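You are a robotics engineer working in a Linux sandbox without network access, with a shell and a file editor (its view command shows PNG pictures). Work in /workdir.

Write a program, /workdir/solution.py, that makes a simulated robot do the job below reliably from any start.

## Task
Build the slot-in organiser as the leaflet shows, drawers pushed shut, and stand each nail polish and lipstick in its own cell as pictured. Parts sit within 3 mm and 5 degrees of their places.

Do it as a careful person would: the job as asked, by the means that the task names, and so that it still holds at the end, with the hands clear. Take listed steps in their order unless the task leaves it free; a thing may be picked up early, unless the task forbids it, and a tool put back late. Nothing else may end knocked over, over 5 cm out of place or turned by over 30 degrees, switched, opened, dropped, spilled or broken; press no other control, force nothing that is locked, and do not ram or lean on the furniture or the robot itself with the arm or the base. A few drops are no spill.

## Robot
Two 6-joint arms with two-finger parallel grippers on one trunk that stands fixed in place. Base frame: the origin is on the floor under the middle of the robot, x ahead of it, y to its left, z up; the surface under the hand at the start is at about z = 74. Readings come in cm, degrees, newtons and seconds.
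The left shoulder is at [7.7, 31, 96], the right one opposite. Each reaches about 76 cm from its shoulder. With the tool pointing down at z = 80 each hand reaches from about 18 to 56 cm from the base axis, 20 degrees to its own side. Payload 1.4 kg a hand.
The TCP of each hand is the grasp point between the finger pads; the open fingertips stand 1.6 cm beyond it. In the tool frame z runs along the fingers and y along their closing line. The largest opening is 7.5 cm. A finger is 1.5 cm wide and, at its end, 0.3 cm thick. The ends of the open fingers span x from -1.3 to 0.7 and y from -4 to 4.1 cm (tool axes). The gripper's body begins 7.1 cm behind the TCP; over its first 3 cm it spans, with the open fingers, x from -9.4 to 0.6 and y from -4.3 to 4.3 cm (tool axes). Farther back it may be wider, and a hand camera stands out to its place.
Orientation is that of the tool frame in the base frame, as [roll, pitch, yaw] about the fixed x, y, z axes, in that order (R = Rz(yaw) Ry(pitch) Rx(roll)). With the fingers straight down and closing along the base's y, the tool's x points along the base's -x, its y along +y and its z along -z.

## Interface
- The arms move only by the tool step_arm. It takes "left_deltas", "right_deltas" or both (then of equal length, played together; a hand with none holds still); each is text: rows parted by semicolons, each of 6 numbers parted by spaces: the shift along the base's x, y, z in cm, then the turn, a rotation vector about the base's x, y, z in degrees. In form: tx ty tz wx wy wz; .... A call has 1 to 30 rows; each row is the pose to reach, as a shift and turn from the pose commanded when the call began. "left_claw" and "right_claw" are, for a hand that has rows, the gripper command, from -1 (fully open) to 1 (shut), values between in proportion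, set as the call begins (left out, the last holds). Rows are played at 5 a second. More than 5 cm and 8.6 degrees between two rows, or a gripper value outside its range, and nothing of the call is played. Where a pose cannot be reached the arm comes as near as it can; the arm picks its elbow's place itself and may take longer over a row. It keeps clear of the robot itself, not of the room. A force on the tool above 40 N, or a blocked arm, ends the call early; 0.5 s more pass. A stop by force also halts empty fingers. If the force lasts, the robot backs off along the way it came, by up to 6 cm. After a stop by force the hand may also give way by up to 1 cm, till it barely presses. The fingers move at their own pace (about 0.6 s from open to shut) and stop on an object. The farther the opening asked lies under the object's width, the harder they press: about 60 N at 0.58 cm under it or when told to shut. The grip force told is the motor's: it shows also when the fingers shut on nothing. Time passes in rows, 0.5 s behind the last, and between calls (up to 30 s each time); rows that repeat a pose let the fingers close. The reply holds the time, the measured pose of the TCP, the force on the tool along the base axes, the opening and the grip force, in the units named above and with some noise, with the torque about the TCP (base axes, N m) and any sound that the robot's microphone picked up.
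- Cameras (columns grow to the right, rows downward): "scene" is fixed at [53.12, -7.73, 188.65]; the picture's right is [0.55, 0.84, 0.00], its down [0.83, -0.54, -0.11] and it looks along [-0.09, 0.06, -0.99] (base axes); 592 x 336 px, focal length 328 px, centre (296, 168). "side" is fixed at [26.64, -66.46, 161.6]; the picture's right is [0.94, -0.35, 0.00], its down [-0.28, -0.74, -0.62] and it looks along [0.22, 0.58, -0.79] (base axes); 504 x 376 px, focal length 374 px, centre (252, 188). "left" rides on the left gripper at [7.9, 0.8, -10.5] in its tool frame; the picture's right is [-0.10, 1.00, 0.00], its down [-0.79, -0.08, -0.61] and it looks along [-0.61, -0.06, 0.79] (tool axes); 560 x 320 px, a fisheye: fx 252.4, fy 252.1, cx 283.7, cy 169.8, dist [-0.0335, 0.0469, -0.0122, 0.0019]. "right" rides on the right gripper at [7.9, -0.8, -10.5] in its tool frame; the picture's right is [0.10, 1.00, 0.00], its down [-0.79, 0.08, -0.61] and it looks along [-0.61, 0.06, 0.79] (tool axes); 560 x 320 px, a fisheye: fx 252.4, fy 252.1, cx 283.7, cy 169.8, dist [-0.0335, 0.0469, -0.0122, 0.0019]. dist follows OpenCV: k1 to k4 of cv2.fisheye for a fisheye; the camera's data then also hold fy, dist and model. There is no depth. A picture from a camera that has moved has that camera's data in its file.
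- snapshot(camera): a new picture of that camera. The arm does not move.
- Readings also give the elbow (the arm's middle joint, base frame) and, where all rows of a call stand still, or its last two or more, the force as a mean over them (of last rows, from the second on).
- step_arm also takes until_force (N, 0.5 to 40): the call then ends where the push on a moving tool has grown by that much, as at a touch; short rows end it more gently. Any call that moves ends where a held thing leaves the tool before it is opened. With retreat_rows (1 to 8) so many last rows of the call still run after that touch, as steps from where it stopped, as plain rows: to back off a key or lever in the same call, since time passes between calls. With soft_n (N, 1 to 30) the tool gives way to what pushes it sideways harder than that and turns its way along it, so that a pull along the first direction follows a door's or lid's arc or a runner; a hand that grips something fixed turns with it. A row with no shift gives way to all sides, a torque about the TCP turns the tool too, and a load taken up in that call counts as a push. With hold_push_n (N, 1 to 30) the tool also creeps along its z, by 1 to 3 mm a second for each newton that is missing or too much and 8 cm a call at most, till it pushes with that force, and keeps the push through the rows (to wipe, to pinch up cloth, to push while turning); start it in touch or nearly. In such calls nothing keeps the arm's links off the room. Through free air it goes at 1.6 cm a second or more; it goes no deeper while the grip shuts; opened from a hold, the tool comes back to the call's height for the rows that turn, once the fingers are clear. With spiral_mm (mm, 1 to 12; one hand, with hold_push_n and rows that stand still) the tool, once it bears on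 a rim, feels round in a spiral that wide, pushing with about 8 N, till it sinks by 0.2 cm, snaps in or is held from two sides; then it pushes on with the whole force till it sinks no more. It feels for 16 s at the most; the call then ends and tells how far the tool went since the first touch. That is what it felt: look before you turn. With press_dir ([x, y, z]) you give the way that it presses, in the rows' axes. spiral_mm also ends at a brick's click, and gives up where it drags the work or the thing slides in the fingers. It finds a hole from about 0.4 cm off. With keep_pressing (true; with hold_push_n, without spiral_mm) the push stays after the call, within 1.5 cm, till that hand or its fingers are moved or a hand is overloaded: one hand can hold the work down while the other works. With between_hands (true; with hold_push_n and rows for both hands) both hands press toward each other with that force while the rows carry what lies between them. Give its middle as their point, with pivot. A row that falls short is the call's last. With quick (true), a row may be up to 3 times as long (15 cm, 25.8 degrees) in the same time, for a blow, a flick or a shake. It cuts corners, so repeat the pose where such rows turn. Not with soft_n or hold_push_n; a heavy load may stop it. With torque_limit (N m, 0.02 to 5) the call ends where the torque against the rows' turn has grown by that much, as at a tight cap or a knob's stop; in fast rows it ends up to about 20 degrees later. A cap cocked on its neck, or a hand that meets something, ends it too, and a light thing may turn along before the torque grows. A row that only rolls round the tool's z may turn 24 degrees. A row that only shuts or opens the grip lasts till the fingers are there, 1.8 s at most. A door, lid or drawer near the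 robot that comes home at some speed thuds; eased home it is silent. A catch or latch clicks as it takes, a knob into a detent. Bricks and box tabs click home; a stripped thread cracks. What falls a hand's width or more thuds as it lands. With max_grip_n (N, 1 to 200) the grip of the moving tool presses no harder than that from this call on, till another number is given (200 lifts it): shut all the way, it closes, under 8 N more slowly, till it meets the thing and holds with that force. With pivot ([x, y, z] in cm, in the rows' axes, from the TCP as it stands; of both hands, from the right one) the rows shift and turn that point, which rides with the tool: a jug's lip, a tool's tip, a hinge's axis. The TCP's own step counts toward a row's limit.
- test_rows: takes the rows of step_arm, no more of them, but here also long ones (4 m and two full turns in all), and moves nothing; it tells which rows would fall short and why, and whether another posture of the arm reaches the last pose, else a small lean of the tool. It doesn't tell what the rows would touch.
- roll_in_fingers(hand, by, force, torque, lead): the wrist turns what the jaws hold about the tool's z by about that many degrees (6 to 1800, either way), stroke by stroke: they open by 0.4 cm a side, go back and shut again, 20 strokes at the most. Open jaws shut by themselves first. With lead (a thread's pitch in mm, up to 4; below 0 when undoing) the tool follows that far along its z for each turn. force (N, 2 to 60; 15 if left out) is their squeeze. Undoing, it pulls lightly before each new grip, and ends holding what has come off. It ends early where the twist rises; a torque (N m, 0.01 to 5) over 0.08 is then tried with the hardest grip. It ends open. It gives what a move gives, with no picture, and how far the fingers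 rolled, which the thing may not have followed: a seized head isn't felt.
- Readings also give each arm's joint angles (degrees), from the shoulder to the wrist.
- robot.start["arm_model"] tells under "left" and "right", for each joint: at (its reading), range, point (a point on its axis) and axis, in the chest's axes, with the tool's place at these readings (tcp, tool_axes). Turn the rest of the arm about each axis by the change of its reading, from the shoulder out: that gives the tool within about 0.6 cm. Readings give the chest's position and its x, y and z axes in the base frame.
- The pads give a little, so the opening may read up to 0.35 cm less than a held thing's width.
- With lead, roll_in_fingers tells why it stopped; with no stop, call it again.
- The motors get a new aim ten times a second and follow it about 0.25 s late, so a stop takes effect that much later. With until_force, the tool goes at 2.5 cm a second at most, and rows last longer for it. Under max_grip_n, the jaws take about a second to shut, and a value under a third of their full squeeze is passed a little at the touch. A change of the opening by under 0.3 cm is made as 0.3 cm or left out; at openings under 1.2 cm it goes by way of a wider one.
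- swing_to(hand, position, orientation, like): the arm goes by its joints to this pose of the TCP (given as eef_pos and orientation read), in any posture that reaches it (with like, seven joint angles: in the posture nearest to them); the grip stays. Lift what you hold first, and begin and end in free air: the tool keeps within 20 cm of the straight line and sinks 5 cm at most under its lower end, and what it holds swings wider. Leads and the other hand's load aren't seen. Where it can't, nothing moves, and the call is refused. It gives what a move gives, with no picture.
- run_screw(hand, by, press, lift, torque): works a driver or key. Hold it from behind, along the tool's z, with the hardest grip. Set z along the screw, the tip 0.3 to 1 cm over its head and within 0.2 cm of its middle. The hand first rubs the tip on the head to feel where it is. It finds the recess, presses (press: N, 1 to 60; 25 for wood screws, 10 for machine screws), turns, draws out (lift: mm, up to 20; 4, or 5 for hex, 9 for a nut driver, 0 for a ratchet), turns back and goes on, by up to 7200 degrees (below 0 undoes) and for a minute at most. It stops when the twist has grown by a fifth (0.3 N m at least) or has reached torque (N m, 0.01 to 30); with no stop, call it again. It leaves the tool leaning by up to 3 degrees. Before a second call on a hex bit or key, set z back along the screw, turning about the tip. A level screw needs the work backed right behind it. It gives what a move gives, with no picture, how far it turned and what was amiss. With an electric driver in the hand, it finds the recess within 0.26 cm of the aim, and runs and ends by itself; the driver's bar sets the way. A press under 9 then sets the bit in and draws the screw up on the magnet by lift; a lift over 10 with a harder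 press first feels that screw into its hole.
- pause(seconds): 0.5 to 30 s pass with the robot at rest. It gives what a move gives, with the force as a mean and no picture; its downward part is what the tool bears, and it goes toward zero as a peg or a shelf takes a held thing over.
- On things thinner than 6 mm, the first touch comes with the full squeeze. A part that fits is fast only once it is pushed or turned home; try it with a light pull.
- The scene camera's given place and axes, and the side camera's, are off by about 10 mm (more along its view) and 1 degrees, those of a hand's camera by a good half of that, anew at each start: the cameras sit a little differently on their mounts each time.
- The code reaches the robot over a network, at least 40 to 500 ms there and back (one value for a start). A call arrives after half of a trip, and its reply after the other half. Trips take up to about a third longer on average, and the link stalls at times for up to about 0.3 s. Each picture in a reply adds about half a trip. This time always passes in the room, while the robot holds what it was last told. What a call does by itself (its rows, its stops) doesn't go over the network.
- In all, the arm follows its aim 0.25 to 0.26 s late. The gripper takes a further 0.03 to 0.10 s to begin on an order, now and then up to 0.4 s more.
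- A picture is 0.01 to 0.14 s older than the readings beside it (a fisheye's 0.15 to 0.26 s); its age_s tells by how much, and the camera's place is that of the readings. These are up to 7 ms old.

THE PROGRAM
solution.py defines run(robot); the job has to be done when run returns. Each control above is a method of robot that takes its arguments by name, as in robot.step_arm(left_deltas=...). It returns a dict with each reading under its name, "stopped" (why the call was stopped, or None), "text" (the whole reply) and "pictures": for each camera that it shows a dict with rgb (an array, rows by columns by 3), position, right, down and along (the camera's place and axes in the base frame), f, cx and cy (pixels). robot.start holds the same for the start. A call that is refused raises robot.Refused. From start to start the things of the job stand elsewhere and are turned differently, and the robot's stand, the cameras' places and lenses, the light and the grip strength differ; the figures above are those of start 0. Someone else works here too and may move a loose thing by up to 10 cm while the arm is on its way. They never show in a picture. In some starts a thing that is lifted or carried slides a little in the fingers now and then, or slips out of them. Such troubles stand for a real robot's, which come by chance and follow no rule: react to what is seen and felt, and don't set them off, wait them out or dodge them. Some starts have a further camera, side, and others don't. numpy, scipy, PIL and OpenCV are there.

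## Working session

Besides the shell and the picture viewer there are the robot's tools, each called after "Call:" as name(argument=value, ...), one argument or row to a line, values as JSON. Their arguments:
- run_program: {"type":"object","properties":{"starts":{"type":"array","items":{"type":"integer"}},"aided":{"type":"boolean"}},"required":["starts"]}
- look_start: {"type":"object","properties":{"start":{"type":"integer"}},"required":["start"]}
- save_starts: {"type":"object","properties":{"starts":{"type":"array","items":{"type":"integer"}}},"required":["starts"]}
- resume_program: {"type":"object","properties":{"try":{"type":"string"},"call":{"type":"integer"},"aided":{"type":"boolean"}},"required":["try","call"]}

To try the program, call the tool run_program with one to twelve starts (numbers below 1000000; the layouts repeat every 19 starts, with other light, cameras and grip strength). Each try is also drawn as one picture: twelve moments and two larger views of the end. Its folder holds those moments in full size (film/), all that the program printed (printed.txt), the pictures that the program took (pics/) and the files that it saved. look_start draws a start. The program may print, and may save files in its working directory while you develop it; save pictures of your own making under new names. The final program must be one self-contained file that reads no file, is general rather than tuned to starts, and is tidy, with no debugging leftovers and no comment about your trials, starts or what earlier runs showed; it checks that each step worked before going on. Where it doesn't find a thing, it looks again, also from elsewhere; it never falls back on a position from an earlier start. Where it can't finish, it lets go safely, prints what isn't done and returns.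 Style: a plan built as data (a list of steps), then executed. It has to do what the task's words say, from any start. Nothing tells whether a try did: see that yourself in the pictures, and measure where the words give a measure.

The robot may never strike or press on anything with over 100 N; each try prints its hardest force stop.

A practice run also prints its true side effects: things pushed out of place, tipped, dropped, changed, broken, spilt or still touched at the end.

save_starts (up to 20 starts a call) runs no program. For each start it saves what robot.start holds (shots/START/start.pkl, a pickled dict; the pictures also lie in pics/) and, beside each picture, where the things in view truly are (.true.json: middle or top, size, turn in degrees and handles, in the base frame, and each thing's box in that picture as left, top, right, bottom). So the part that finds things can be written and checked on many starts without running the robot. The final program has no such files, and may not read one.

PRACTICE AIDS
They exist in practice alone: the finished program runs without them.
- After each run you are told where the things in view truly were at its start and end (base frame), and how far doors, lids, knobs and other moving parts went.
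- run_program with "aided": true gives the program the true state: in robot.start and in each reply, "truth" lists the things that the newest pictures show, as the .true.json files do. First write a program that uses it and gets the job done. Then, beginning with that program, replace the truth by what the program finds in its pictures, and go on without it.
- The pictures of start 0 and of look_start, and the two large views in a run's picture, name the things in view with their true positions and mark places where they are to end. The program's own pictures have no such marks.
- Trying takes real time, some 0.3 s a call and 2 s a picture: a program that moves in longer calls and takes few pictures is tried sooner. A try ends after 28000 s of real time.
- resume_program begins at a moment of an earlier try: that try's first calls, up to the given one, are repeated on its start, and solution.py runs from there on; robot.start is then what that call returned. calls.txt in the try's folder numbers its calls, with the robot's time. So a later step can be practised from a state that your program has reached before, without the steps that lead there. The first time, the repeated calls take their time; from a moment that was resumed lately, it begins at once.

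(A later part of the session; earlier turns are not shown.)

View /workdir/v/a.png

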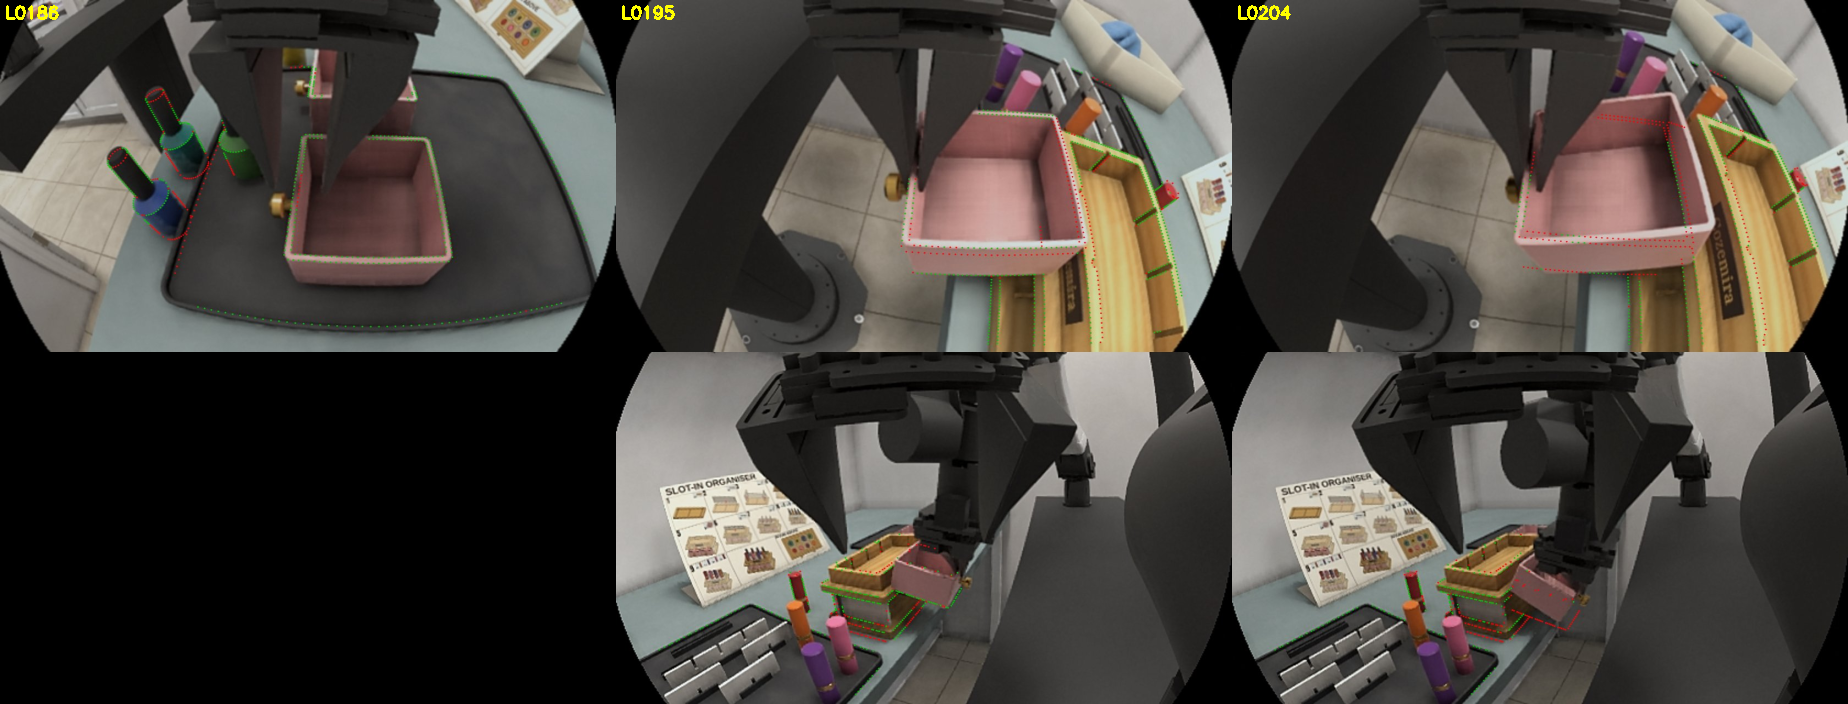

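```bash
cd /workdir && wc -l src/* && cat src/10_geom.py src/20_cam.py src/30_shapes.py
```

```text
   127 src/10_geom.py
    57 src/20_cam.py
   206 src/30_shapes.py
    57 src/35_gripper.py
   240 src/40_fit.py
   186 src/50_arm.py
   271 src/60_world.py
   202 src/65_find.py
    97 src/70_grasp.py
   124 src/72_motion.py
   126 src/75_survey.py
   113 src/80_strokes.py
   196 src/82_handling.py
   221 src/85_steps.py
    18 src/88_recover.py
    16 src/90_plan.py
  2257 total
import collections
import functools
import itertools
import math

import cv2
import numpy as np
from scipy import ndimage
from scipy.spatial import ConvexHull, cKDTree
from scipy.spatial.distance import cdist
from scipy.spatial.transform import Rotation

# ----------------------------------------------------------------------------------------------
# Poses: 4 x 4 matrices, in centimetres and degrees
# ----------------------------------------------------------------------------------------------

RAD = math.pi / 180
UP = np.array([0.0, 0.0, 1.0])


def unit(v):
    v = np.asarray(v, float)
    return v / (np.linalg.norm(v, axis=-1, keepdims=True) + 1e-12)


def rot(vector):
    """The rotation matrix of a rotation vector in degrees."""
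    v = np.asarray(vector, float) * RAD
    angle = math.sqrt(v @ v)
    if angle < 1e-12:
        return np.eye(3)
    x, y, z = v / angle
    k = np.array([[0, -z, y], [z, 0, -x], [-y, x, 0]])
    return np.eye(3) + math.sin(angle) * k + (1 - math.cos(angle)) * k @ k


def rotvec(R):
    return Rotation.from_matrix(R).as_rotvec(degrees=True)


def pose(p=(0, 0, 0), R=None):
    T = np.eye(4)
    T[:3, 3] = p
    if R is not None:
        T[:3, :3] = R
    return T


def shift(x=0.0, y=0.0, z=0.0):
    return pose((x, y, z))


def turn(x=0.0, y=0.0, z=0.0):
    return pose(R=rot((x, y, z)))


def flat(x, y, z, yaw):
    return pose((x, y, z), rot((0, 0, yaw)))


def inv(T):
    return pose(-T[:3, :3].T @ T[:3, 3], T[:3, :3].T)


def apply(T, points):
    return np.asarray(points, float) @ T[:3, :3].T + T[:3, 3]


def moved(T, balls):
    return np.c_[apply(T, balls[:, :3]), balls[:, 3]]


def about(point, vector):
    """The turn by a rotation vector about a point."""
    return pose(point, rot(vector)) @ pose(-np.asarray(point, float))


def rotated(covariance, R):
    both = np.kron(np.eye(2), R)
    return both @ covariance @ both.T


def step(six):
    return pose(six[:3], rot(six[3:]))


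def offset(A, B):
    """Shift and turn that lead from A to B, in the axes of A."""
    D = inv(A) @ B
    return np.r_[D[:3, 3], rotvec(D[:3, :3])]


def blend(A, B, share):
    R = rot(share * rotvec(B[:3, :3] @ A[:3, :3].T)) @ A[:3, :3]
    return pose(A[:3, 3] + share * (B[:3, 3] - A[:3, 3]), R)


def apart(A, B):
    """Distance and angle between two poses."""
    d = offset(A, B)
    return np.linalg.norm(d[:3]), np.linalg.norm(d[3:])


def yaw_of(T):
    return math.degrees(math.atan2(T[1, 0], T[0, 0]))


def tilt_of(T):
    return math.degrees(math.acos(min(1.0, max(-1.0, T[2, 2]))))


def wrap(angle):
    return (angle + 180.0) % 360.0 - 180.0


def skew(v):
    return np.array([[0, -v[2], v[1]], [v[2], 0, -v[0]], [-v[1], v[0], 0]])


def adjoint(T):
    """Carries a small step (cm, degrees) in the axes of T over to the outer axes."""
    A = np.zeros((6, 6))
    A[:3, :3] = A[3:, 3:] = T[:3, :3]
    A[:3, 3:] = skew(T[:3, 3]) @ T[:3, :3] * RAD
    return A


# ----------------------------------------------------------------------------------------------
# Pictures
# ----------------------------------------------------------------------------------------------


class Picture:
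    """One picture with its lens and the camera's place as the robot gives it."""

    def __init__(self, data):
        axes = np.column_stack([data["right"], data["down"], data["along"]])
        self.T = pose(data["position"], Rotation.from_matrix(axes).as_matrix())
        self.f = np.array([data["f"], data.get("fy", data["f"])], float)
        self.centre = np.array([data["cx"], data["cy"]], float) - 0.5
        self.fisheye = data.get("model") == "fisheye"
        self.dist = np.array(data["dist"], float) if data.get("dist") is not None else None
        self.rgb = np.asarray(data["rgb"])[:, :, :3].astype(np.float32)
        self.size = np.array(self.rgb.shape[1::-1])

    def _bent(self, angle):
        a, k = angle * angle, self.dist
        return angle * (1 + a * (k[0] + a * (k[1] + a * (k[2] + a * k[3]))))

    def project(self, P):
        """Pixels of points given in the camera's axes."""
        if self.fisheye:
            r = np.hypot(P[..., 0], P[..., 1]) + 1e-9
            scale = self._bent(np.minimum(np.arctan2(r, P[..., 2]), 1.6)) / r
        else:
            scale = 1 / np.maximum(P[..., 2], 1e-3)
        return P[..., :2] * scale[..., None] * self.f + self.centre

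    def rays(self, pixels):
        """Unit directions of pixels, in the camera's axes."""
        m = (np.asarray(pixels, float) - self.centre) / self.f
        if not self.fisheye:
            return unit(np.concatenate([m, np.ones(m.shape[:-1] + (1,))], -1))
        r = np.linalg.norm(m, axis=-1, keepdims=True) + 1e-9
        angles = np.linspace(0, 1.6, 400)
        angle = np.interp(r, self._bent(angles), angles)
        return np.concatenate([m / r * np.sin(angle), np.cos(angle)], -1)

    def inside(self, pixels, border=3):
        ok = ((pixels > border) & (pixels < self.size - 1 - border)).all(-1)
        if self.fisheye:
            ok &= np.linalg.norm(pixels - self.centre, axis=-1) < 0.485 * self.size[0] - border
        return ok

    def colours(self, pixels, image=None):
        """The picture's values at pixels of any array shape."""
        image = self.rgb if image is None else image
        spots = np.asarray(pixels, np.float32).reshape(-1, 2)
        count = len(spots)
        spots = np.pad(spots, ((0, 1024 - count % 1024), (0, 0))).reshape(-1, 1024, 2)
        values = cv2.remap(image, spots, None, cv2.INTER_LINEAR, borderMode=cv2.BORDER_REPLICATE)
        return values.reshape((-1,) + image.shape[2:])[:count].reshape(np.shape(pixels)[:-1] + image.shape[2:])


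# ----------------------------------------------------------------------------------------------
# Shapes of the parts. Each part's origin is the middle of its underside; x runs along it.
# ----------------------------------------------------------------------------------------------


# Kinds of edge: against whatever lies behind, between two faces of one part, and round a black cap.
OUTER, CREASE, CAP = range(3)


def box(x0, x1, y0, y1, z0, z1):
    return np.array([[min(x0, x1), min(y0, y1), min(z0, z1)], [max(x0, x1), max(y0, y1), max(z0, z1)]], float)


def slab(length, width, z0, z1, x=0.0, y=0.0):
    return box(x - length / 2, x + length / 2, y - width / 2, y + width / 2, z0, z1)


def corners(b):
    return np.array(list(itertools.product(*b.T)))


class Solid:
    """Boxes with boxes cut out of them; knows its outer edges as short pieces, and what it hides."""

    def __init__(self, material, boxes, cuts=(), rounded=0.0, plain=(), spacing=0.25):
        self.material = material
        self.skin = np.vstack([corners(b) for b in boxes])
        every = np.array(list(boxes) + list(cuts))
        grid = [np.unique(every[:, :, a].round(4)) for a in range(3)]
        middles = np.stack(np.meshgrid(*[(g[1:] + g[:-1]) / 2 for g in grid], indexing="ij"), -1)
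        full = np.zeros(middles.shape[:3], bool)
        for index, b in enumerate(every):
            full[((middles > b[0]) & (middles < b[1])).all(-1)] = index < len(boxes)
        self.boxes = np.array(list(self._merged(grid, full)) + list(plain))
        self.hull = np.array([self.boxes[:, 0].min(0), self.boxes[:, 1].max(0)])
        pieces = np.concatenate(list(self._edges(grid, np.pad(full, 1), spacing)))
        for b in boxes if rounded else ():
            off = np.abs(np.abs(pieces[:, :2] - b[:, :2].mean(0)) - (b[1, :2] - b[0, :2]) / 2)
            level = (pieces[:, 2] > b[0, 2] - 1e-3) & (pieces[:, 2] < b[1, 2] + 1e-3)
            pieces = pieces[~((off < rounded).all(1) & level)]
        if material == "dark":
            pieces = pieces[(np.abs(pieces[:, :2]) > self.hull[1, :2] - 0.01).any(1)]
        self.pieces = pieces

    @staticmethod
    def _merged(grid, full):
        left = full.copy()
        while left.any():
            low = np.argwhere(left)[0]
            high = low + 1
            for a in range(3):
                while high[a] < full.shape[a]:
                    wider = high + (np.arange(3) == a)
                    if not full[tuple(map(slice, low, wider))].all():
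                        break
                    high = wider
            left[tuple(map(slice, low, high))] = False
            yield [[grid[a][low[a]] for a in range(3)], [grid[a][high[a]] for a in range(3)]]

    @staticmethod
    def _edges(grid, full, spacing):
        axes = np.eye(3)
        for a, b, c in ((0, 1, 2), (1, 2, 0), (2, 0, 1)):
            cells = full.transpose(a, b, c)
            for j, k, db, dc in itertools.product(range(len(grid[b])), range(len(grid[c])), (0, 1), (0, 1)):
                round_line = cells[1:-1, j:j + 2, k:k + 2]
                runs, _ = ndimage.label((round_line.sum((1, 2)) == 1) & round_line[:, db, dc])
                for (run,) in ndimage.find_objects(runs):
                    start, end = grid[a][run.start], grid[a][run.stop]
                    count = max(1, round((end - start - 0.2) / spacing))
                    along = start + 0.1 + (np.arange(count) + 0.5) / count * (end - start - 0.2)
                    points = along[:, None] * axes[a] + grid[b][j] * axes[b] + grid[c][k] * axes[c]
                    rest = np.r_[axes[a], (1 - 2 * db) * axes[b], (1 - 2 * dc) * axes[c]]
                    yield np.c_[points, np.tile(rest, (count, 1))]

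    def outline(self, eye):
        """Edge pieces facing the eye: points, directions, outward directions, ways into the brighter face, kinds."""
        p, t, n1, n2 = np.split(self.pieces, 4, axis=1)
        sight = unit(eye - p)
        c1, c2 = (n1 * sight).sum(1), (n2 * sight).sum(1)
        first = np.where((c1 > 0) & (c2 > 0), n1[:, 2] + 0.1 * c1 > n2[:, 2] + 0.1 * c2, c1 > c2)
        inward = -np.where(first[:, None], n2, n1)
        crease = (c1 > 0) & (c2 > 0)
        keep = (np.maximum(c1, c2) > 0) & ~(crease & (np.abs(t[:, 2]) > 0.5) & (np.minimum(c1, c2) < 0.15))
        keep &= ~crease | (self.material != "dark")
        return p[keep], t[keep], (n1 + n2)[keep], inward[keep], np.where(crease, CREASE, OUTER)[keep]

    def hides(self, eye, points):
        """Which points lie behind the part as seen from the eye (all in the part's axes)."""
        way = points - eye
        way = 1 / np.where(np.abs(way) < 1e-9, 1e-9, way)
        hidden = self._hit(self.hull[None], eye, way)
        if hidden.any():
            hidden[hidden] = self._hit(self.boxes, eye, way[hidden])
        return hidden

    @staticmethod
    def _hit(boxes, eye, reciprocal):
        a = (boxes[None, :, 0] - eye) * reciprocal[:, None]
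        b = (boxes[None, :, 1] - eye) * reciprocal[:, None]
        enter, leave = np.minimum(a, b).max(-1), np.maximum(a, b).min(-1)
        return ((enter < leave) & (enter < 1) & (leave > 0)).any(1)


class Round:
    """A stack of upright cylinders, each given as (radius, z from, z to, whether it has the part's colour)."""

    def __init__(self, material, drums):
        self.material, self.drums = material, drums
        self.boxes = np.array([slab(2 * r, 2 * r, z0, z1) for r, z0, z1, _ in drums])
        self.hull = np.array([self.boxes[:, 0].min(0), self.boxes[:, 1].max(0)])
        radius, z0, z1, _ = drums[0]
        self.skin = np.array([(radius * math.cos(a), radius * math.sin(a), z)
                              for a in np.arange(12) * math.pi / 6 for z in (z0, z1)])

    def outline(self, eye):
        """As for a solid: the two flanks of each cylinder, the rim of its top and the near rim of the foot."""
        pieces, bearing, far = [], math.atan2(eye[1], eye[0]), math.hypot(eye[0], eye[1])
        for radius, z0, z1, coloured in self.drums:
            seen = math.acos(min(1.0, radius / max(far, 1e-6)))
            for angle in (bearing - seen, bearing + seen) if seen else ():
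                out = np.array([math.cos(angle), math.sin(angle), 0])
                pieces += [np.r_[radius * out + z * UP, UP, out, -out, not coloured]
                           for z in np.arange(z0 + 0.15, z1 - 0.1, 0.2)]
            for angle in np.arange(0, 2 * math.pi, 0.2 / radius):
                out = np.array([math.cos(angle), math.sin(angle), 0])
                near = abs(wrap((angle - bearing) / RAD)) * RAD < seen
                for z, way in [(z1, out + UP)] + [(z0, out - UP)] * bool(near and not z0):
                    pieces.append(np.r_[radius * out + z * UP, np.cross(UP, out), way, -out, not coloured])
        pieces = np.array(pieces).reshape(-1, 13)
        return (*np.split(pieces[:, :12], 4, axis=1), np.where(pieces[:, 12], CAP, OUTER))

    def hides(self, eye, points):
        way, hidden = points - eye, np.zeros(len(points), bool)
        a, b = (way[:, :2] ** 2).sum(1) + 1e-12, way[:, :2] @ eye[:2]
        rise = np.where(np.abs(way[:, 2]) < 1e-9, 1e-9, way[:, 2])
        for radius, z0, z1, _ in self.drums:
            root = np.sqrt(np.maximum(b * b - a * (eye[:2] @ eye[:2] - radius**2), 0))
            low, high = (z0 - eye[2]) / rise, (z1 - eye[2]) / rise
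            enter = np.maximum((-b - root) / a, np.minimum(low, high))
            leave = np.minimum((-b + root) / a, np.maximum(low, high))
            hidden |= (enter < leave) & (enter < 1) & (leave > 0)
        return hidden


BASE_TOP, GROOVE_FLOOR, GROOVE_X, GROOVE_Y, SIDE_Y, SLOT = 1.6, 0.8, 8.9, 3.7, 0.1, 0.65
DECK_FLOOR, DECK_TOP, CELL_X, NOTCH = 1.0, 3.4, 4.4, 0.46


def grooves(z0, z1):
    return [slab(20.26, SLOT, z0, z1, y=GROOVE_Y)] + [slab(SLOT, 9.86, z0, z1, s * GROOVE_X, SIDE_Y) for s in (-1, 1)]


BASE = Solid("wood", [slab(21.4, 11.6, 0, BASE_TOP)], grooves(GROOVE_FLOOR, BASE_TOP), 0.5,
             plain=[box(-0.2, 0.2, -4.6, 3.2, BASE_TOP, 2.0)])
DECK = Solid("wood", [slab(21.4, 11.6, 0, DECK_FLOOR), slab(18.8, 9.4, DECK_FLOOR, DECK_TOP)],
             [slab(17.2, 7.8, DECK_FLOOR, DECK_TOP), slab(17.8, NOTCH, DECK_FLOOR, DECK_TOP)]
             + [slab(NOTCH, 8.4, DECK_FLOOR, DECK_TOP, i * CELL_X) for i in (-1, 0, 1)], 0.5)
BACK = Solid("white", [slab(20.2, 0.6, 0, 6)], [slab(SLOT, 0.6, 3, 6, s * GROOVE_X) for s in (-1, 1)])
SIDE = Solid("white", [slab(9.8, 0.6, 0, 6)], [slab(SLOT, 0.6, 0, 3, GROOVE_Y - SIDE_Y)])
LONG = Solid("white", [slab(17.7, 0.4, 0, 3)], [slab(NOTCH, 0.4, 1.5, 3, i * CELL_X) for i in (-1, 0, 1)])
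SHORT = Solid("white", [slab(8.3, 0.4, 0, 3)], [slab(NOTCH, 0.4, 0, 1.5)])
DRAWER = Solid("rose", [box(-4.1, 4.1, -3.32, 4.9, 0, 4.4)], [box(-3.8, 3.8, -3.02, 4.6, 0.3, 4.4)], 0.15,
               plain=[box(-0.7, 0.7, -4.9, -3.32, 1.5, 2.9)])
POLISH, LIPSTICK = [(1.5, 0, 3.8, True), (0.74, 4.5, 8.0, False)], [(1.1, 0, 7.4, True)]

# The rack is a tray with a rail for each flat part: the part's shape and its place along and across the tray.
TRAY_FLOOR, RAIL = 0.5, 0.8
RAILS = {"back panel": (BACK, 0, 12.7), "left side": (SIDE, -6.3, 8.3), "right side": (SIDE, 6.3, 8.3),
         "long divider": (LONG, 0, 3.9), "left divider": (SHORT, -6, -0.3), "right divider": (SHORT, 6, -0.3),
         "middle divider": (SHORT, 0, -4.5)}


def tray(rails=()):
    ribs = [slab(1.2 * shape.hull[1, 0], 0.3, TRAY_FLOOR, TRAY_FLOOR + RAIL, x, y + side * (shape.hull[1, 1] + 0.25))
            for shape, x, y in rails for side in (-1, 1)]
    return Solid("dark", [slab(25.6, 31.2, 0, 0.9)], [slab(24.8, 30.4, TRAY_FLOOR, 0.9)], 1.5, ribs, 0.5)


TRAY, RACK = tray(), tray(RAILS.values())

# The cells as the leaflet shows them from above, knobs at the bottom: the back row and the front row, from the left.
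POLISHES = [colour + " polish" for colour in ("teal", "yellow", "blue", "green")]
LIPSTICKS = [colour + " lipstick" for colour in ("red", "pink", "purple", "orange")]
DRAWERS = ["first drawer", "second drawer"]
SHAPES = {"rack": RACK, "tray": TRAY, "deck": DECK, "base": BASE, **{name: DRAWER for name in DRAWERS},
          **{name: rail[0] for name, rail in RAILS.items()},
          **{name: Round(name.split()[0], POLISH) for name in POLISHES},
          **{name: Round(name.split()[0], LIPSTICK) for name in LIPSTICKS}}

# Where each part belongs: the part that carries it, and its pose on that part.
DECK_GROOVE, CELL_Y, CELLS = 0.5, 2.05, (-6.55, -2.2, 2.2, 6.55)
PLACES = {"back panel": ("base", flat(0, GROOVE_Y, GROOVE_FLOOR, 0)),
          "left side": ("base", flat(-GROOVE_X, SIDE_Y, GROOVE_FLOOR, 90)),
          "right side": ("base", flat(GROOVE_X, SIDE_Y, GROOVE_FLOOR, 90)),
          "deck": ("base", shift(z=GROOVE_FLOOR + 6 - DECK_GROOVE)),
          "first drawer": ("base", shift(-4.39, -1.5, BASE_TOP)),
          "second drawer": ("base", shift(4.39, -1.5, BASE_TOP)),
          "long divider": ("deck", shift(z=DECK_FLOOR)),
          "left divider": ("deck", flat(-CELL_X, 0, DECK_FLOOR, 90)),
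          "right divider": ("deck", flat(CELL_X, 0, DECK_FLOOR, 90)),
          "middle divider": ("deck", flat(0, 0, DECK_FLOOR, 90)),
          **{name: ("deck", shift(x, CELL_Y, DECK_FLOOR)) for name, x in zip(POLISHES, CELLS)},
          **{name: ("deck", shift(x, -CELL_Y, DECK_FLOOR)) for name, x in zip(LIPSTICKS, CELLS)}}
```

```bash
cd /workdir && cat src/35_gripper.py src/40_fit.py src/50_arm.py
```

```text
class Convex:
    """A convex lump that hides what lies behind it."""

    def __init__(self, points, margin=0.0):
        self.points = np.array(points)
        planes = np.unique(ConvexHull(points).equations.round(5), axis=0)
        self.normals, self.limits = planes[:, :3], margin - planes[:, 3]

    def hides(self, eye, points):
        slope, room = (points - eye) @ self.normals.T, self.limits - self.normals @ eye
        share = room / np.where(np.abs(slope) < 1e-9, 1e-9, slope)
        enter = np.where(slope < 0, share, -np.inf).max(1)
        leave = np.where(slope >= 0, share, np.inf).min(1)
        return (enter < leave) & (enter < 1) & (leave > 0)


# A finger in the tool's axes, y measured from its inner face: (x from, x to, thickness, z) from the tip back,
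# and the line that its outline takes for the hand's own camera.
FINGER = [(-0.7, 0.62, 0.28, 1.55), (-2.95, 0.66, 0.75, -1.23), (-6.3, 0.68, 2.5, -5.3), (-7.8, 0.68, 2.6, -7.1)]
FINGER_OUTLINE = [(-4.71, 0.18, -3.4), (-0.84, 0, 1.34), (0.57, 0, 1.54), (0.63, 0.27, 1.53), (0.66, 0.75, -1.23),
                  (0.68, 2.1, -4.5)]
TIP, OPEN = 1.55, 7.5


class Fingers:
    """The outline of both fingers at one opening."""

    def __init__(self, opening):
        pieces = []
        for side in (-1, 1):
            line = (np.array(FINGER_OUTLINE) + (0, opening / 2, 0)) * (1, side, 1)
            for a, b, way in zip(line, line[1:], (1, 1, 0, -1, -1)):
                shares = np.linspace(0.1, 0.9, int(np.linalg.norm(b - a) / 0.15)) if way else (0.4, 0.6)
                inward = (0, way * side, 0) if way else -UP
                pieces += [np.r_[a + share * (b - a), unit(b - a), inward] for share in shares]
        self.points, self.runs, self.inward = np.split(np.array(pieces), 3, axis=1)
        self.material = "dark"

    def outline(self, eye):
        return self.points, self.runs, -self.inward, self.inward, np.full(len(self.points), OUTER)


class Gripper:
    """A gripper at one opening, as far as it hides things."""

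    def __init__(self, opening, margin=0.12):
        self.lumps = []
        for side in (-1, 1):
            rings = [[(x, side * (opening / 2 + y), z) for x in (x0, x1) for y in (0, thick)]
                     for x0, x1, thick, z in FINGER]
            self.lumps += [Convex(rings[0] + rings[1], margin), Convex(sum(rings[1:], []), margin)]
        self.lumps.append(Convex(corners(box(-9.4, 0.7, -4.6, 4.6, -16, -6.0)), margin))

    def hides(self, eye, points):
        return np.any([lump.hides(eye, points) for lump in self.lumps], 0)
# ----------------------------------------------------------------------------------------------
# Fitting shapes to the edges in pictures
# ----------------------------------------------------------------------------------------------


# Hue, its leeway and the least saturation of each paint.
PAINTS = {"red": (359, 7, 0.52), "orange": (21, 7, 0.56), "yellow": (51, 9, 0.5), "green": (106, 18, 0.33),
          "teal": (177, 14, 0.36), "blue": (226, 8, 0.4), "purple": (285, 18, 0.27), "pink": (343, 7, 0.3)}


def ramp(value, low, high):
    return np.clip((value - low) / (high - low), 0, 1)


def likeness(material, rgb):
    """How much each colour looks like the material, from 0 to 1."""
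    r, g, b = rgb[..., 0], rgb[..., 1], rgb[..., 2]
    top, low = rgb.max(-1) + 1, rgb.min(-1) + 1
    if material == "wood":
        return ramp((r - b) / top, 0.17, 0.3) * ramp((g - b) / (np.abs(r - b) + 1), 0.25, 0.38) * ramp(r, 40, 70)
    if material == "white":
        return ramp(low / top, 0.66, 0.8) * ramp(top, 65, 105) * ramp(r / (g + 1), 0.93, 0.97)
    if material == "rose":
        return ramp((r - g) / top, 0.06, 0.14) * ramp((g - b) / (np.abs(r - b) + 1), 0.45, 0.3) * ramp(r, 60, 90)
    if material == "table":
        green = ramp((g - r) / top, 0.02, 0.05) * ramp(np.abs(g - b) / top, 0.09, 0.05)
        return green * ramp(low / top, 0.7, 0.8) * ramp(top, 65, 85) * ramp(top, 225, 200)
    if material == "dark":
        return ramp(top, 125, 85) * ramp(top - low, 45, 25)
    hue, leeway, saturation = PAINTS[material]
    off = np.abs(wrap(np.degrees(np.arctan2(math.sqrt(3) * (g - b), 2 * r - g - b)) - hue))
    return ramp(1 - low / top, saturation - 0.14, saturation) * ramp(off, 1.8 * leeway, leeway) * ramp(top, 25, 45)


# The colour mix that is higher on a part than beside it.
CONTRAST = {"wood": (1, 0.15, -1), "rose": (1, -0.6, 0), "dark": (-0.4, -0.4, -0.4)}


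class Node:
    """A pose that a fit may change."""

    def __init__(self, T):
        self.T = np.array(T, float)


class Body:
    """A shape or a picture that rides on a node."""

    def __init__(self, what, node, at=None):
        self.what, self.node, self.at = what, node, np.eye(4) if at is None else at

    @property
    def T(self):
        return self.node.T @ self.at


class Edges:
    """The visible edge pieces of one body in one view, and how well the picture fits beside each."""

    FINE = 0.5

    def __init__(self, view, body, screens):
        self.view, self.body = view, body
        picture, to_camera = view.what, inv(view.T) @ body.T
        p, t, out, inward, kind = body.what.outline(inv(to_camera)[:3, 3])
        P = apply(to_camera, p)
        pixels = picture.project(P)
        keep = picture.inside(pixels, 5) & (P[:, 2] > 1)
        world = apply(body.T, p + 0.02 * out)
        for screen in screens:
            if keep.any():
                back = inv(screen.T)
                keep[keep] = ~screen.what.hides(apply(back, view.T[:3, 3]), apply(back, world[keep]))
        p, t, inward, kind, P, pixels = (a[keep] for a in (p, t, inward, kind, P, pixels))
        slope = np.stack([(picture.project(P + d) - pixels) / 1e-3 for d in 1e-3 * np.eye(3)], -1)
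        run = np.einsum("nij,nj->ni", slope, t @ to_camera[:3, :3].T)
        normal = unit(run[:, ::-1] * (1, -1))
        normal *= np.where(np.einsum("ni,nij,nj->n", normal, slope, inward @ to_camera[:3, :3].T) > 0, -1, 1)[:, None]
        weight = np.minimum(1, np.linalg.norm(run, axis=1) / 16) * self._clear(p, t, pixels, normal)
        keep = np.diff(np.floor(np.cumsum(np.minimum(1, 2 * weight))), prepend=0) > 0
        self.p, self.kind, self.pixels, self.normal = p[keep], kind[keep, None], pixels[keep], normal[keep]
        self.weight = np.maximum(weight[keep], 0.5)
        self.slope = np.einsum("ni,nij->nj", self.normal, slope[keep])

    @staticmethod
    def _clear(p, t, pixels, normal):
        """Low for pieces that another edge runs close beside."""
        clear = np.ones(len(p))
        if len(p) > 1:
            i, j = cKDTree(pixels).query_pairs(5.0, output_type="ndarray").T
            gap = np.abs(((pixels[j] - pixels[i]) * normal[i]).sum(1))
            other = np.linalg.norm(np.cross(p[j] - p[i], t[i]), axis=1) > 0.15
            beside = other & (np.abs((normal[i] * normal[j]).sum(1)) > 0.9)
            for k in (i, j):
                np.minimum.at(clear, k[beside], 0.15 + 0.85 * ramp(gap[beside], 2.0, 3.5))
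        return clear

    def search(self, radius):
        """Scores every place along each piece's normal."""
        picture, material = self.view.what, self.body.what.material
        self.places = np.arange(-radius - 3, radius + 3.01, self.FINE)
        line = self.pixels[:, None] + self.places[:, None] * self.normal[:, None]
        side = 1.3 * self.normal[:, None, ::-1] * (1, -1)
        colours = sum(picture.colours(line + k * side) for k in (-1, 0, 1)) / 3
        change = ndimage.gaussian_filter1d(colours, 0.6 / self.FINE, axis=1, order=1, mode="nearest") / self.FINE
        self.strength = np.linalg.norm(change, axis=-1) / math.sqrt(3)
        own = likeness(material, colours)
        if (self.kind == CAP).any():
            own = np.where(self.kind == CAP, likeness("dark", colours), own)
        own = np.roll(own, round(2 / self.FINE), axis=1)
        outer = 0.2 - (change @ CONTRAST[material]) / (self.strength + 1) if material in CONTRAST else 1
        falls = np.where(self.kind == CREASE, -change.mean(-1) / (self.strength + 1), outer)
        gate = (0.1 + 0.9 * own) * (0.05 + 0.95 * ramp(falls, 0.0, 0.3)) * picture.inside(line)
        crest = self.strength / (ndimage.maximum_filter1d(self.strength, round(3 / self.FINE) + 1, axis=1) + 1e-6)
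        self.score = gate * crest**4 * self.strength**2 / (self.strength**2 + 20)

    def nearest(self, width):
        """For each piece the best edge near it: its distance in pixels and its score."""
        s = self.strength
        peak = (s[:, 1:-1] >= s[:, :-2]) & (s[:, 1:-1] > s[:, 2:])
        nearness = 1 / (1 + (self.places[1:-1] / width) ** 2)
        k = np.argmax(peak * self.score[:, 1:-1] * nearness, axis=1) + 1
        rows = np.arange(len(k))
        a, b, c = s[rows, k - 1], s[rows, k], s[rows, k + 1]
        between = np.clip(0.5 * (a - c) / np.minimum(a - 2 * b + c, -1e-6), -1, 1)
        return self.places[k] + between * self.FINE, self.score[rows, k] * peak[rows, k - 1]

    def jacobian(self, slots):
        """How far each piece moves along its normal for steps of the free nodes."""
        J = np.zeros((len(self.p), 6 * len(slots)))
        world, pull = apply(self.body.T, self.p), self.slope @ self.view.T[:3, :3].T
        for node, sign in ((self.body.node, 1), (self.view.node, -1)):
            if node in slots:
                local, along = apply(inv(node.T), world), pull @ node.T[:3, :3]
                J[:, slots[node]] += sign * np.c_[along, np.cross(local, along) * RAD]
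        return J


class Fit:
    """Finds the poses of free nodes from the edges of bodies in views and from ties between nodes."""

    def __init__(self):
        self.slots, self.ties, self.sights, self.edges = {}, [], [], []
        self.random = np.random.default_rng(0)

    def tie(self, node, to, at, spread, pivot=None):
        """Frees a node: it lies near `at` on the node `to` (None for the room). The spread is six deviations or
        a covariance, in the node's axes moved by `pivot`."""
        self.slots.setdefault(node, slice(6 * len(self.slots), 6 * len(self.slots) + 6))
        root = np.diag(spread) if np.ndim(spread) == 1 else np.linalg.cholesky(spread)
        self.ties.append((node, to, at, np.linalg.inv(root), np.eye(4) if pivot is None else pivot))

    def see(self, view, bodies, screens=()):
        hiding = [b for b in list(bodies) + list(screens) if hasattr(b.what, "hides")]
        self.sights += [(view, body, hiding) for body in bodies]

    def _prior(self):
        A, r = np.zeros((6 * len(self.ties), 6 * len(self.slots))), np.zeros(6 * len(self.ties))
        for index, (node, to, at, stiffness, pivot) in enumerate(self.ties):
            rows, home = slice(6 * index, 6 * index + 6), (at if to is None else to.T @ at) @ pivot
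            r[rows] = -stiffness @ offset(home, node.T @ pivot)
            A[rows, self.slots[node]] = stiffness @ adjoint(inv(pivot))
            if to in self.slots:
                A[rows, self.slots[to]] -= stiffness @ adjoint(inv(home) @ to.T)
        return A.T @ A, A.T @ r

    def _move(self, x):
        for node, slot in self.slots.items():
            node.T = node.T @ step(x[slot])

    def _look(self, radius):
        self.edges = [e for e in (Edges(*sight) for sight in self.sights) if len(e.p)]
        for e in self.edges:
            e.search(radius)
        return bool(self.edges)

    def sweep(self, radius=24, tries=1200):
        """Tries many poses within the ties and moves to the one that lays most pieces on edges."""
        if not self._look(radius):
            return self
        H, g = self._prior()
        J = np.vstack([e.jacobian(self.slots) for e in self.edges])
        score = np.vstack([e.score * e.weight[:, None] for e in self.edges])
        some = np.linspace(0, len(J) - 1, min(len(J), 220)).astype(int)
        J, score = J[some], score[some] * 100 / len(some)
        root, home = np.linalg.cholesky(np.linalg.inv(H)), np.linalg.solve(H, g)
        reach, axes = np.linalg.svd(J @ root, full_matrices=False)[1:]
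        root = root @ axes[reach > 0.3 * math.sqrt(len(J))].T
        if not root.shape[1]:
            return self
        moves, rest = J @ root / Edges.FINE, J @ home / Edges.FINE + (score.shape[1] - 1) / 2
        rows = np.arange(len(J))
        crowd = self.random.normal(size=(2 * tries, root.shape[1]))
        crowd[0] = np.linalg.lstsq(J @ root, -J @ home, rcond=None)[0]
        shape = np.linalg.cholesky(np.linalg.inv(moves.T @ moves * Edges.FINE**2 / len(J) + np.eye(root.shape[1]) * 4))
        for blur in (4.0, 3.0, 2.2, 1.6, 1.2, 0.9, 0.7):
            bell = np.exp(-0.5 * (np.arange(-24, 25) * Edges.FINE / blur) ** 2)
            wide = ndimage.grey_dilation(np.log(score + 1e-3), structure=np.log(bell + 1e-9)[None], mode="nearest")
            wide = np.exp(wide)
            wide[:, [0, -1]] = 0
            at = np.clip(np.rint(crowd @ moves.T + rest).astype(int), 0, wide.shape[1] - 1)
            merit = wide[rows, at].sum(1) - 0.4 * (crowd**2).sum(1)
            best = crowd[np.argsort(-merit)[:tries // 30]]
            jitter = self.random.normal(size=(tries, root.shape[1])) @ shape.T
            crowd = np.vstack([best, np.repeat(best, 30, 0) + jitter * blur * self.random.uniform(0.1, 0.7, (tries, 1))])
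        self._move(home + root @ best[0])
        return self

    def refine(self, widths=(2.0, 1.2, 0.8, 0.6)):
        """Draws the pieces onto the edges next to them."""
        for width in widths:
            H, g = self._prior()
            self.covariance = np.linalg.inv(H)
            if not self._look(max(3, round(2.5 * width))):
                break
            J = np.vstack([e.jacobian(self.slots) for e in self.edges])
            d, score = np.hstack([e.nearest(width) for e in self.edges])
            weight, x = score * np.concatenate([e.weight for e in self.edges]), np.zeros(len(g))
            for _ in range(6):
                w = weight / (1 + ((d - J @ x) / width) ** 2) ** 2
                self.covariance = np.linalg.inv(H + J.T @ (J * w[:, None]))
                x = self.covariance @ (g + J.T @ (w * d))
            self._move(x)
        return self

    def support(self, body=None, view=None):
        """The share of a body's visible pieces that lie on an edge, and their number."""
        hits = count = 0.0
        for e in self.edges:
            if body in (None, e.body) and view in (None, e.view):
                d, score = e.nearest(0.8)
                hits += (e.weight * ramp(score, 0.1, 0.4) * ramp(np.abs(d), 1.4, 0.7)).sum()
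                count += e.weight.sum()
        return hits / max(count, 1e-6), count

    def doubt(self, node):
        """The covariance that is left in a node's pose, in its own axes."""
        return self.covariance[self.slots[node], self.slots[node]]




# ----------------------------------------------------------------------------------------------
# The arms
# ----------------------------------------------------------------------------------------------

DOWN = turn(y=180)
LIMITS = np.array([[-148, 173], [-88, 118], [22, 175], [-88, 88], [2, 178], [-118, 118]], float)
UPPER_ARM, FOREARM, ELBOW_SET = 26.4, math.hypot(24.5, 6), math.degrees(math.atan2(6, 24.5))
WRIST = np.array([-4.4, 0, -16.63])
STIFFNESS = np.array([80, 80, 80, 10, 10, 10]) * RAD  # N m for a degree that a joint trails its command
FRICTION = np.array([0.12, 0.33, 0.12, 0.18, 0.2, 0.22])  # degrees that a joint trails as it moves
REST = np.array([-40.0, -15.0, 105.0, 80.0, 90.0, 0.0])


@functools.lru_cache
def hand_balls(opening):
    """Balls (x, y, z, radius) that fill the fingers, the gripper and its camera, in the tool's axes."""
    x0, x1, thick, z = np.array(FINGER)[::-1].T
    balls = []
    for at in (1.4, 0.9, 0.4, -0.3, -1.1, -2.1, -3.3, -4.7, -6.2):
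        radius, low, high = np.interp(at, z, thick) / 2, np.interp(at, z, x0), np.interp(at, z, x1)
        across = np.linspace(low + radius, high - radius, max(3, round((high - low) / (2.2 * radius + 0.3))))
        balls += [(x, side * (opening / 2 + radius), at, radius) for x in across for side in (-1, 1)]
    balls += [(x, y, -8.6, 1.7) for x in (-7.9, -5.6, -3.2, -0.9) for y in (-3.2, -1.1, 1.1, 3.2)]
    balls += [(-4.4, y, -12, 3.6) for y in (-1.5, 1.5)] + [(2, 0, -12.5, 2.4), (5, 0, -13, 2.4), (8.5, 0, -11.5, 2.9)]
    return np.array(balls + [(*WRIST, 4.6)])


class Arm:
    """One arm: its kinematics, its readings, and how far the hand truly lies from them."""

    def __init__(self, name, start):
        self.name, self.side = name, 1 if name == "right" else -1
        self.foot = np.array([6.0, -30.0 * self.side, 96.0])
        self.take(start)
        self.aim, self.sent = self.read.copy(), self.read.copy()
        self.joints, self.drag = self.solve(self.read)[0], np.zeros(6)
        self.push, self.spot, self.trim = np.zeros(3), np.zeros(3), np.zeros(3)
        self.lens = Picture(start["pictures"][name])
        self.given_mount = inv(self.read) @ self.lens.T
        self.mount = self.given_mount.copy()
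        self.error = np.zeros(6)
        self.doubt = np.diag([0.5, 0.5, 0.5, 2.2, 2.2, 2.2]) ** 2
        self.seen_at = self.read.copy()
        self.holds = None

    def take(self, reply):
        """Takes over the readings of a reply."""
        angles = reply[self.name + "_orientation"]
        self.read = pose(reply[self.name + "_eef_pos"], Rotation.from_euler("xyz", angles, degrees=True).as_matrix())
        self.opening = reply[self.name + "_grip_width"]
        self.squeeze = reply[self.name + "_gripper_force"]
        self.force = np.array(reply[self.name + "_wrist_force"], float)

    def solve(self, T):
        """Joint angles for one pose or many, and the slack to the limits of reach (about cm; below 0 if beyond)."""
        R = T[..., :3, :3]
        W = T[..., :3, 3] + R @ WRIST - self.foot
        phi = np.arctan2(W[..., 1], W[..., 0])
        c, s = np.cos(phi), np.sin(phi)
        out, across = c[..., None] * R[..., 0, :] + s[..., None] * R[..., 1, :], c[..., None] * R[..., 1, :]
        across = across - s[..., None] * R[..., 0, :]
        pitch = np.arctan2(-out[..., 2], -R[..., 2, 2])
        swing, roll = np.arcsin(np.clip(across[..., 2], -1, 1)), np.arctan2(-across[..., 0], across[..., 1])
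        r, z = np.hypot(W[..., 0], W[..., 1]) - 2 + 7.4 * np.sin(pitch), W[..., 2] + 7.4 * np.cos(pitch)
        a, b, far = UPPER_ARM, FOREARM, np.hypot(r, z)
        shoulder = np.arctan2(r, z) - np.arccos(np.clip((a * a + far * far - b * b) / (2 * a * far), -1, 1))
        elbow = np.arccos(np.clip((far * far - a * a - b * b) / (2 * a * b), -1, 1)) + ELBOW_SET * RAD
        q = np.stack([self.side * phi, shoulder, elbow, pitch - shoulder - elbow + math.pi,
                      math.pi / 2 - self.side * swing, -self.side * roll], -1) / RAD
        room = np.minimum(q - LIMITS[:, 0] + (0, 0, 90, 0, 0, 0), LIMITS[:, 1] - q).min(-1)
        return q, np.minimum(a + b - far, room / 5)

    def slack(self, T):
        return self.solve(np.asarray(T))[1]

    def links(self, q):
        """The tool's pose for joint angles, and the places of shoulder, elbow, forearm's end and wrist."""
        plane, pitch = rot((0, 0, self.side * q[0])), q[1] + q[2] + q[3] - 180
        parts = [(0, (2, 0, 0)), (q[1], (0, 0, UPPER_ARM)), (q[1] + q[2] - 90, (24.5, 0, 6)), (pitch, (0, 0, -7.4))]
        points = self.foot + np.cumsum([plane @ rot((0, angle, 0)) @ part for angle, part in parts], 0)
        R = plane @ rot((0, pitch, 0)) @ rot((self.side * (90 - q[4]), 0, 0)) @ rot((0, 0, -self.side * q[5]))
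        R = R @ DOWN[:3, :3]
        return pose(points[3] - R @ WRIST, R), points

    def jacobian(self, q):
        """The shift (cm) and turn (degrees) of the tool for a degree of each joint, in the room's axes."""
        T, points = self.links(q)
        plane = rot((0, 0, self.side * q[0]))
        swing = plane @ rot((0, q[1] + q[2] + q[3] - 180, 0))[:, 0]
        axes = np.array([self.side * UP, *[plane[:, 1]] * 3, -self.side * swing, self.side * T[:3, 2]])
        levers = T[:3, 3] - np.array([self.foot, *points, points[3]])
        return np.vstack([np.cross(axes, levers).T * RAD, axes.T])

    def command(self, read, push, spot):
        """The pose to ask for so that the soft joints get to a reading against their friction, bear what the hand
        holds and push with a force (room axes) at a spot (tool axes)."""
        q = np.clip(self.solve(read)[0], *LIMITS.T)
        self.drag, self.joints = np.clip(self.drag + (q - self.joints) / 0.15, -1, 1), q
        forces = [(push, spot)]
        if self.holds:
            forces.append((self.holds.weight * UP, apply(self.holds.at, self.holds.middle)))
        J = self.jacobian(q)
        torque = sum(force @ J[:3] / RAD + np.cross(read[:3, :3] @ at, force) @ J[3:] for force, at in forces) / 100
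        trimmed = self.solve(pose(self.trim) @ read)[0]
        return self.links(np.clip(trimmed + FRICTION * self.drag + torque / STIFFNESS, *LIMITS.T))[0]

    def balls(self, T, opening):
        """Balls round the hand and the links of the arm, in the room."""
        shoulder, elbow, end, _ = self.links(self.solve(T)[0])[1]
        links = np.vstack([np.linspace(shoulder, elbow, 5), np.linspace(elbow, end, 6)[1:]])
        return np.vstack([moved(T, hand_balls(round(opening, 1))), np.c_[links, np.full(len(links), 4.6)]])

    def laden(self, T):
        """Balls round the arm as it is now and what it holds, at another pose."""
        load = [moved(T @ self.holds.at, self.holds.balls)] if self.holds else []
        return np.vstack([self.balls(T, self.opening)] + load)

    def plane(self, T):
        """The turn of the plane that the arm works in at a pose."""
        W = apply(T, WRIST) - self.foot
        return rot((0, 0, math.atan2(W[1], W[0]) / RAD))

    def true(self, read):
        """The true pose for a reading."""
        plane = self.plane(read)
        return pose(read[:3, 3] + plane @ self.error[:3], rot(plane @ self.error[3:]) @ read[:3, :3])

    def reading(self, true):
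        """The readings at which the hand has one true pose or many."""
        read = np.array(true)
        for _ in range(2 if read.ndim == 2 else 1):
            W = read[..., :3, 3] + read[..., :3, :3] @ WRIST - self.foot
            phi = np.arctan2(W[..., 1], W[..., 0])
            c, s, zero = np.cos(phi), np.sin(phi), 0 * phi
            plane = np.stack([c, -s, zero, s, c, zero, zero, zero, zero + 1], -1).reshape(np.shape(phi) + (3, 3))
            read[..., :3, 3] = true[..., :3, 3] - plane @ self.error[:3]
            read[..., :3, :3] = plane @ rot(-self.error[3:]) @ np.swapaxes(plane, -1, -2) @ true[..., :3, :3]
        return read

    @property
    def T(self):
        return self.true(self.read)

    def spread(self):
        """The covariance of the true pose, in the tool's axes; it grows with the way since the last look."""
        far, angle = apart(self.seen_at, self.read)
        shifted, turned = min(0.5, 0.06 + 0.015 * far + 0.005 * angle), min(1.6, 0.2 + 0.025 * far + 0.012 * angle)
        grown = self.doubt + np.diag([shifted] * 3 + [turned] * 3) ** 2
        return rotated(grown, self.read[:3, :3].T @ self.plane(self.read))

    def learn(self, true, covariance):
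        """Takes over a true pose that was seen."""
        back = self.plane(self.read).T
        self.error = np.r_[back @ (true[:3, 3] - self.read[:3, 3]), back @ rotvec(true[:3, :3] @ self.read[:3, :3].T)]
        self.doubt, self.seen_at = rotated(covariance, back @ self.read[:3, :3]), self.read.copy()

    def outward(self, T, lean):
        """A pose leant about its TCP so that the fingers point away from the arm's foot."""
        way = unit((T[:3, 3] - self.foot) * (1, 1, 0))
        return about(T[:3, 3], lean * np.cross(way, UP)) @ T

    def within_reach(self, T):
        """A true pose, leant outward as little as it takes to reach it."""
        leant = np.array([self.outward(T, lean) for lean in range(0, 42, 2)])
        return leant[np.argmax(np.minimum(self.slack(self.reading(leant)), 1.2))]


def paced(start, poses, pace, turning):
    """One pose for each row along a list of poses: at most `pace` cm and `turning` degrees from row to row."""
    poses = [start] + list(poses)
    costs = [max(far / pace, angle / turning, 1e-6) for far, angle in map(apart, poses, poses[1:])]
    marks = np.r_[0, np.cumsum(costs)]
    count = max(1, math.ceil(marks[-1] - 1e-3))
    if count > 3:
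        speeds = np.r_[0.3, 0.7, np.ones(count - 2), 0.7, 0.3]
    else:
        speeds = np.ones(count)
    rows = []
    for mark in np.cumsum(speeds) / speeds.sum() * marks[-1]:
        k = min(np.searchsorted(marks, mark), len(costs))
        rows.append(blend(poses[k - 1], poses[k], min(1.0, (mark - marks[k - 1]) / costs[k - 1])))
    return rows
```

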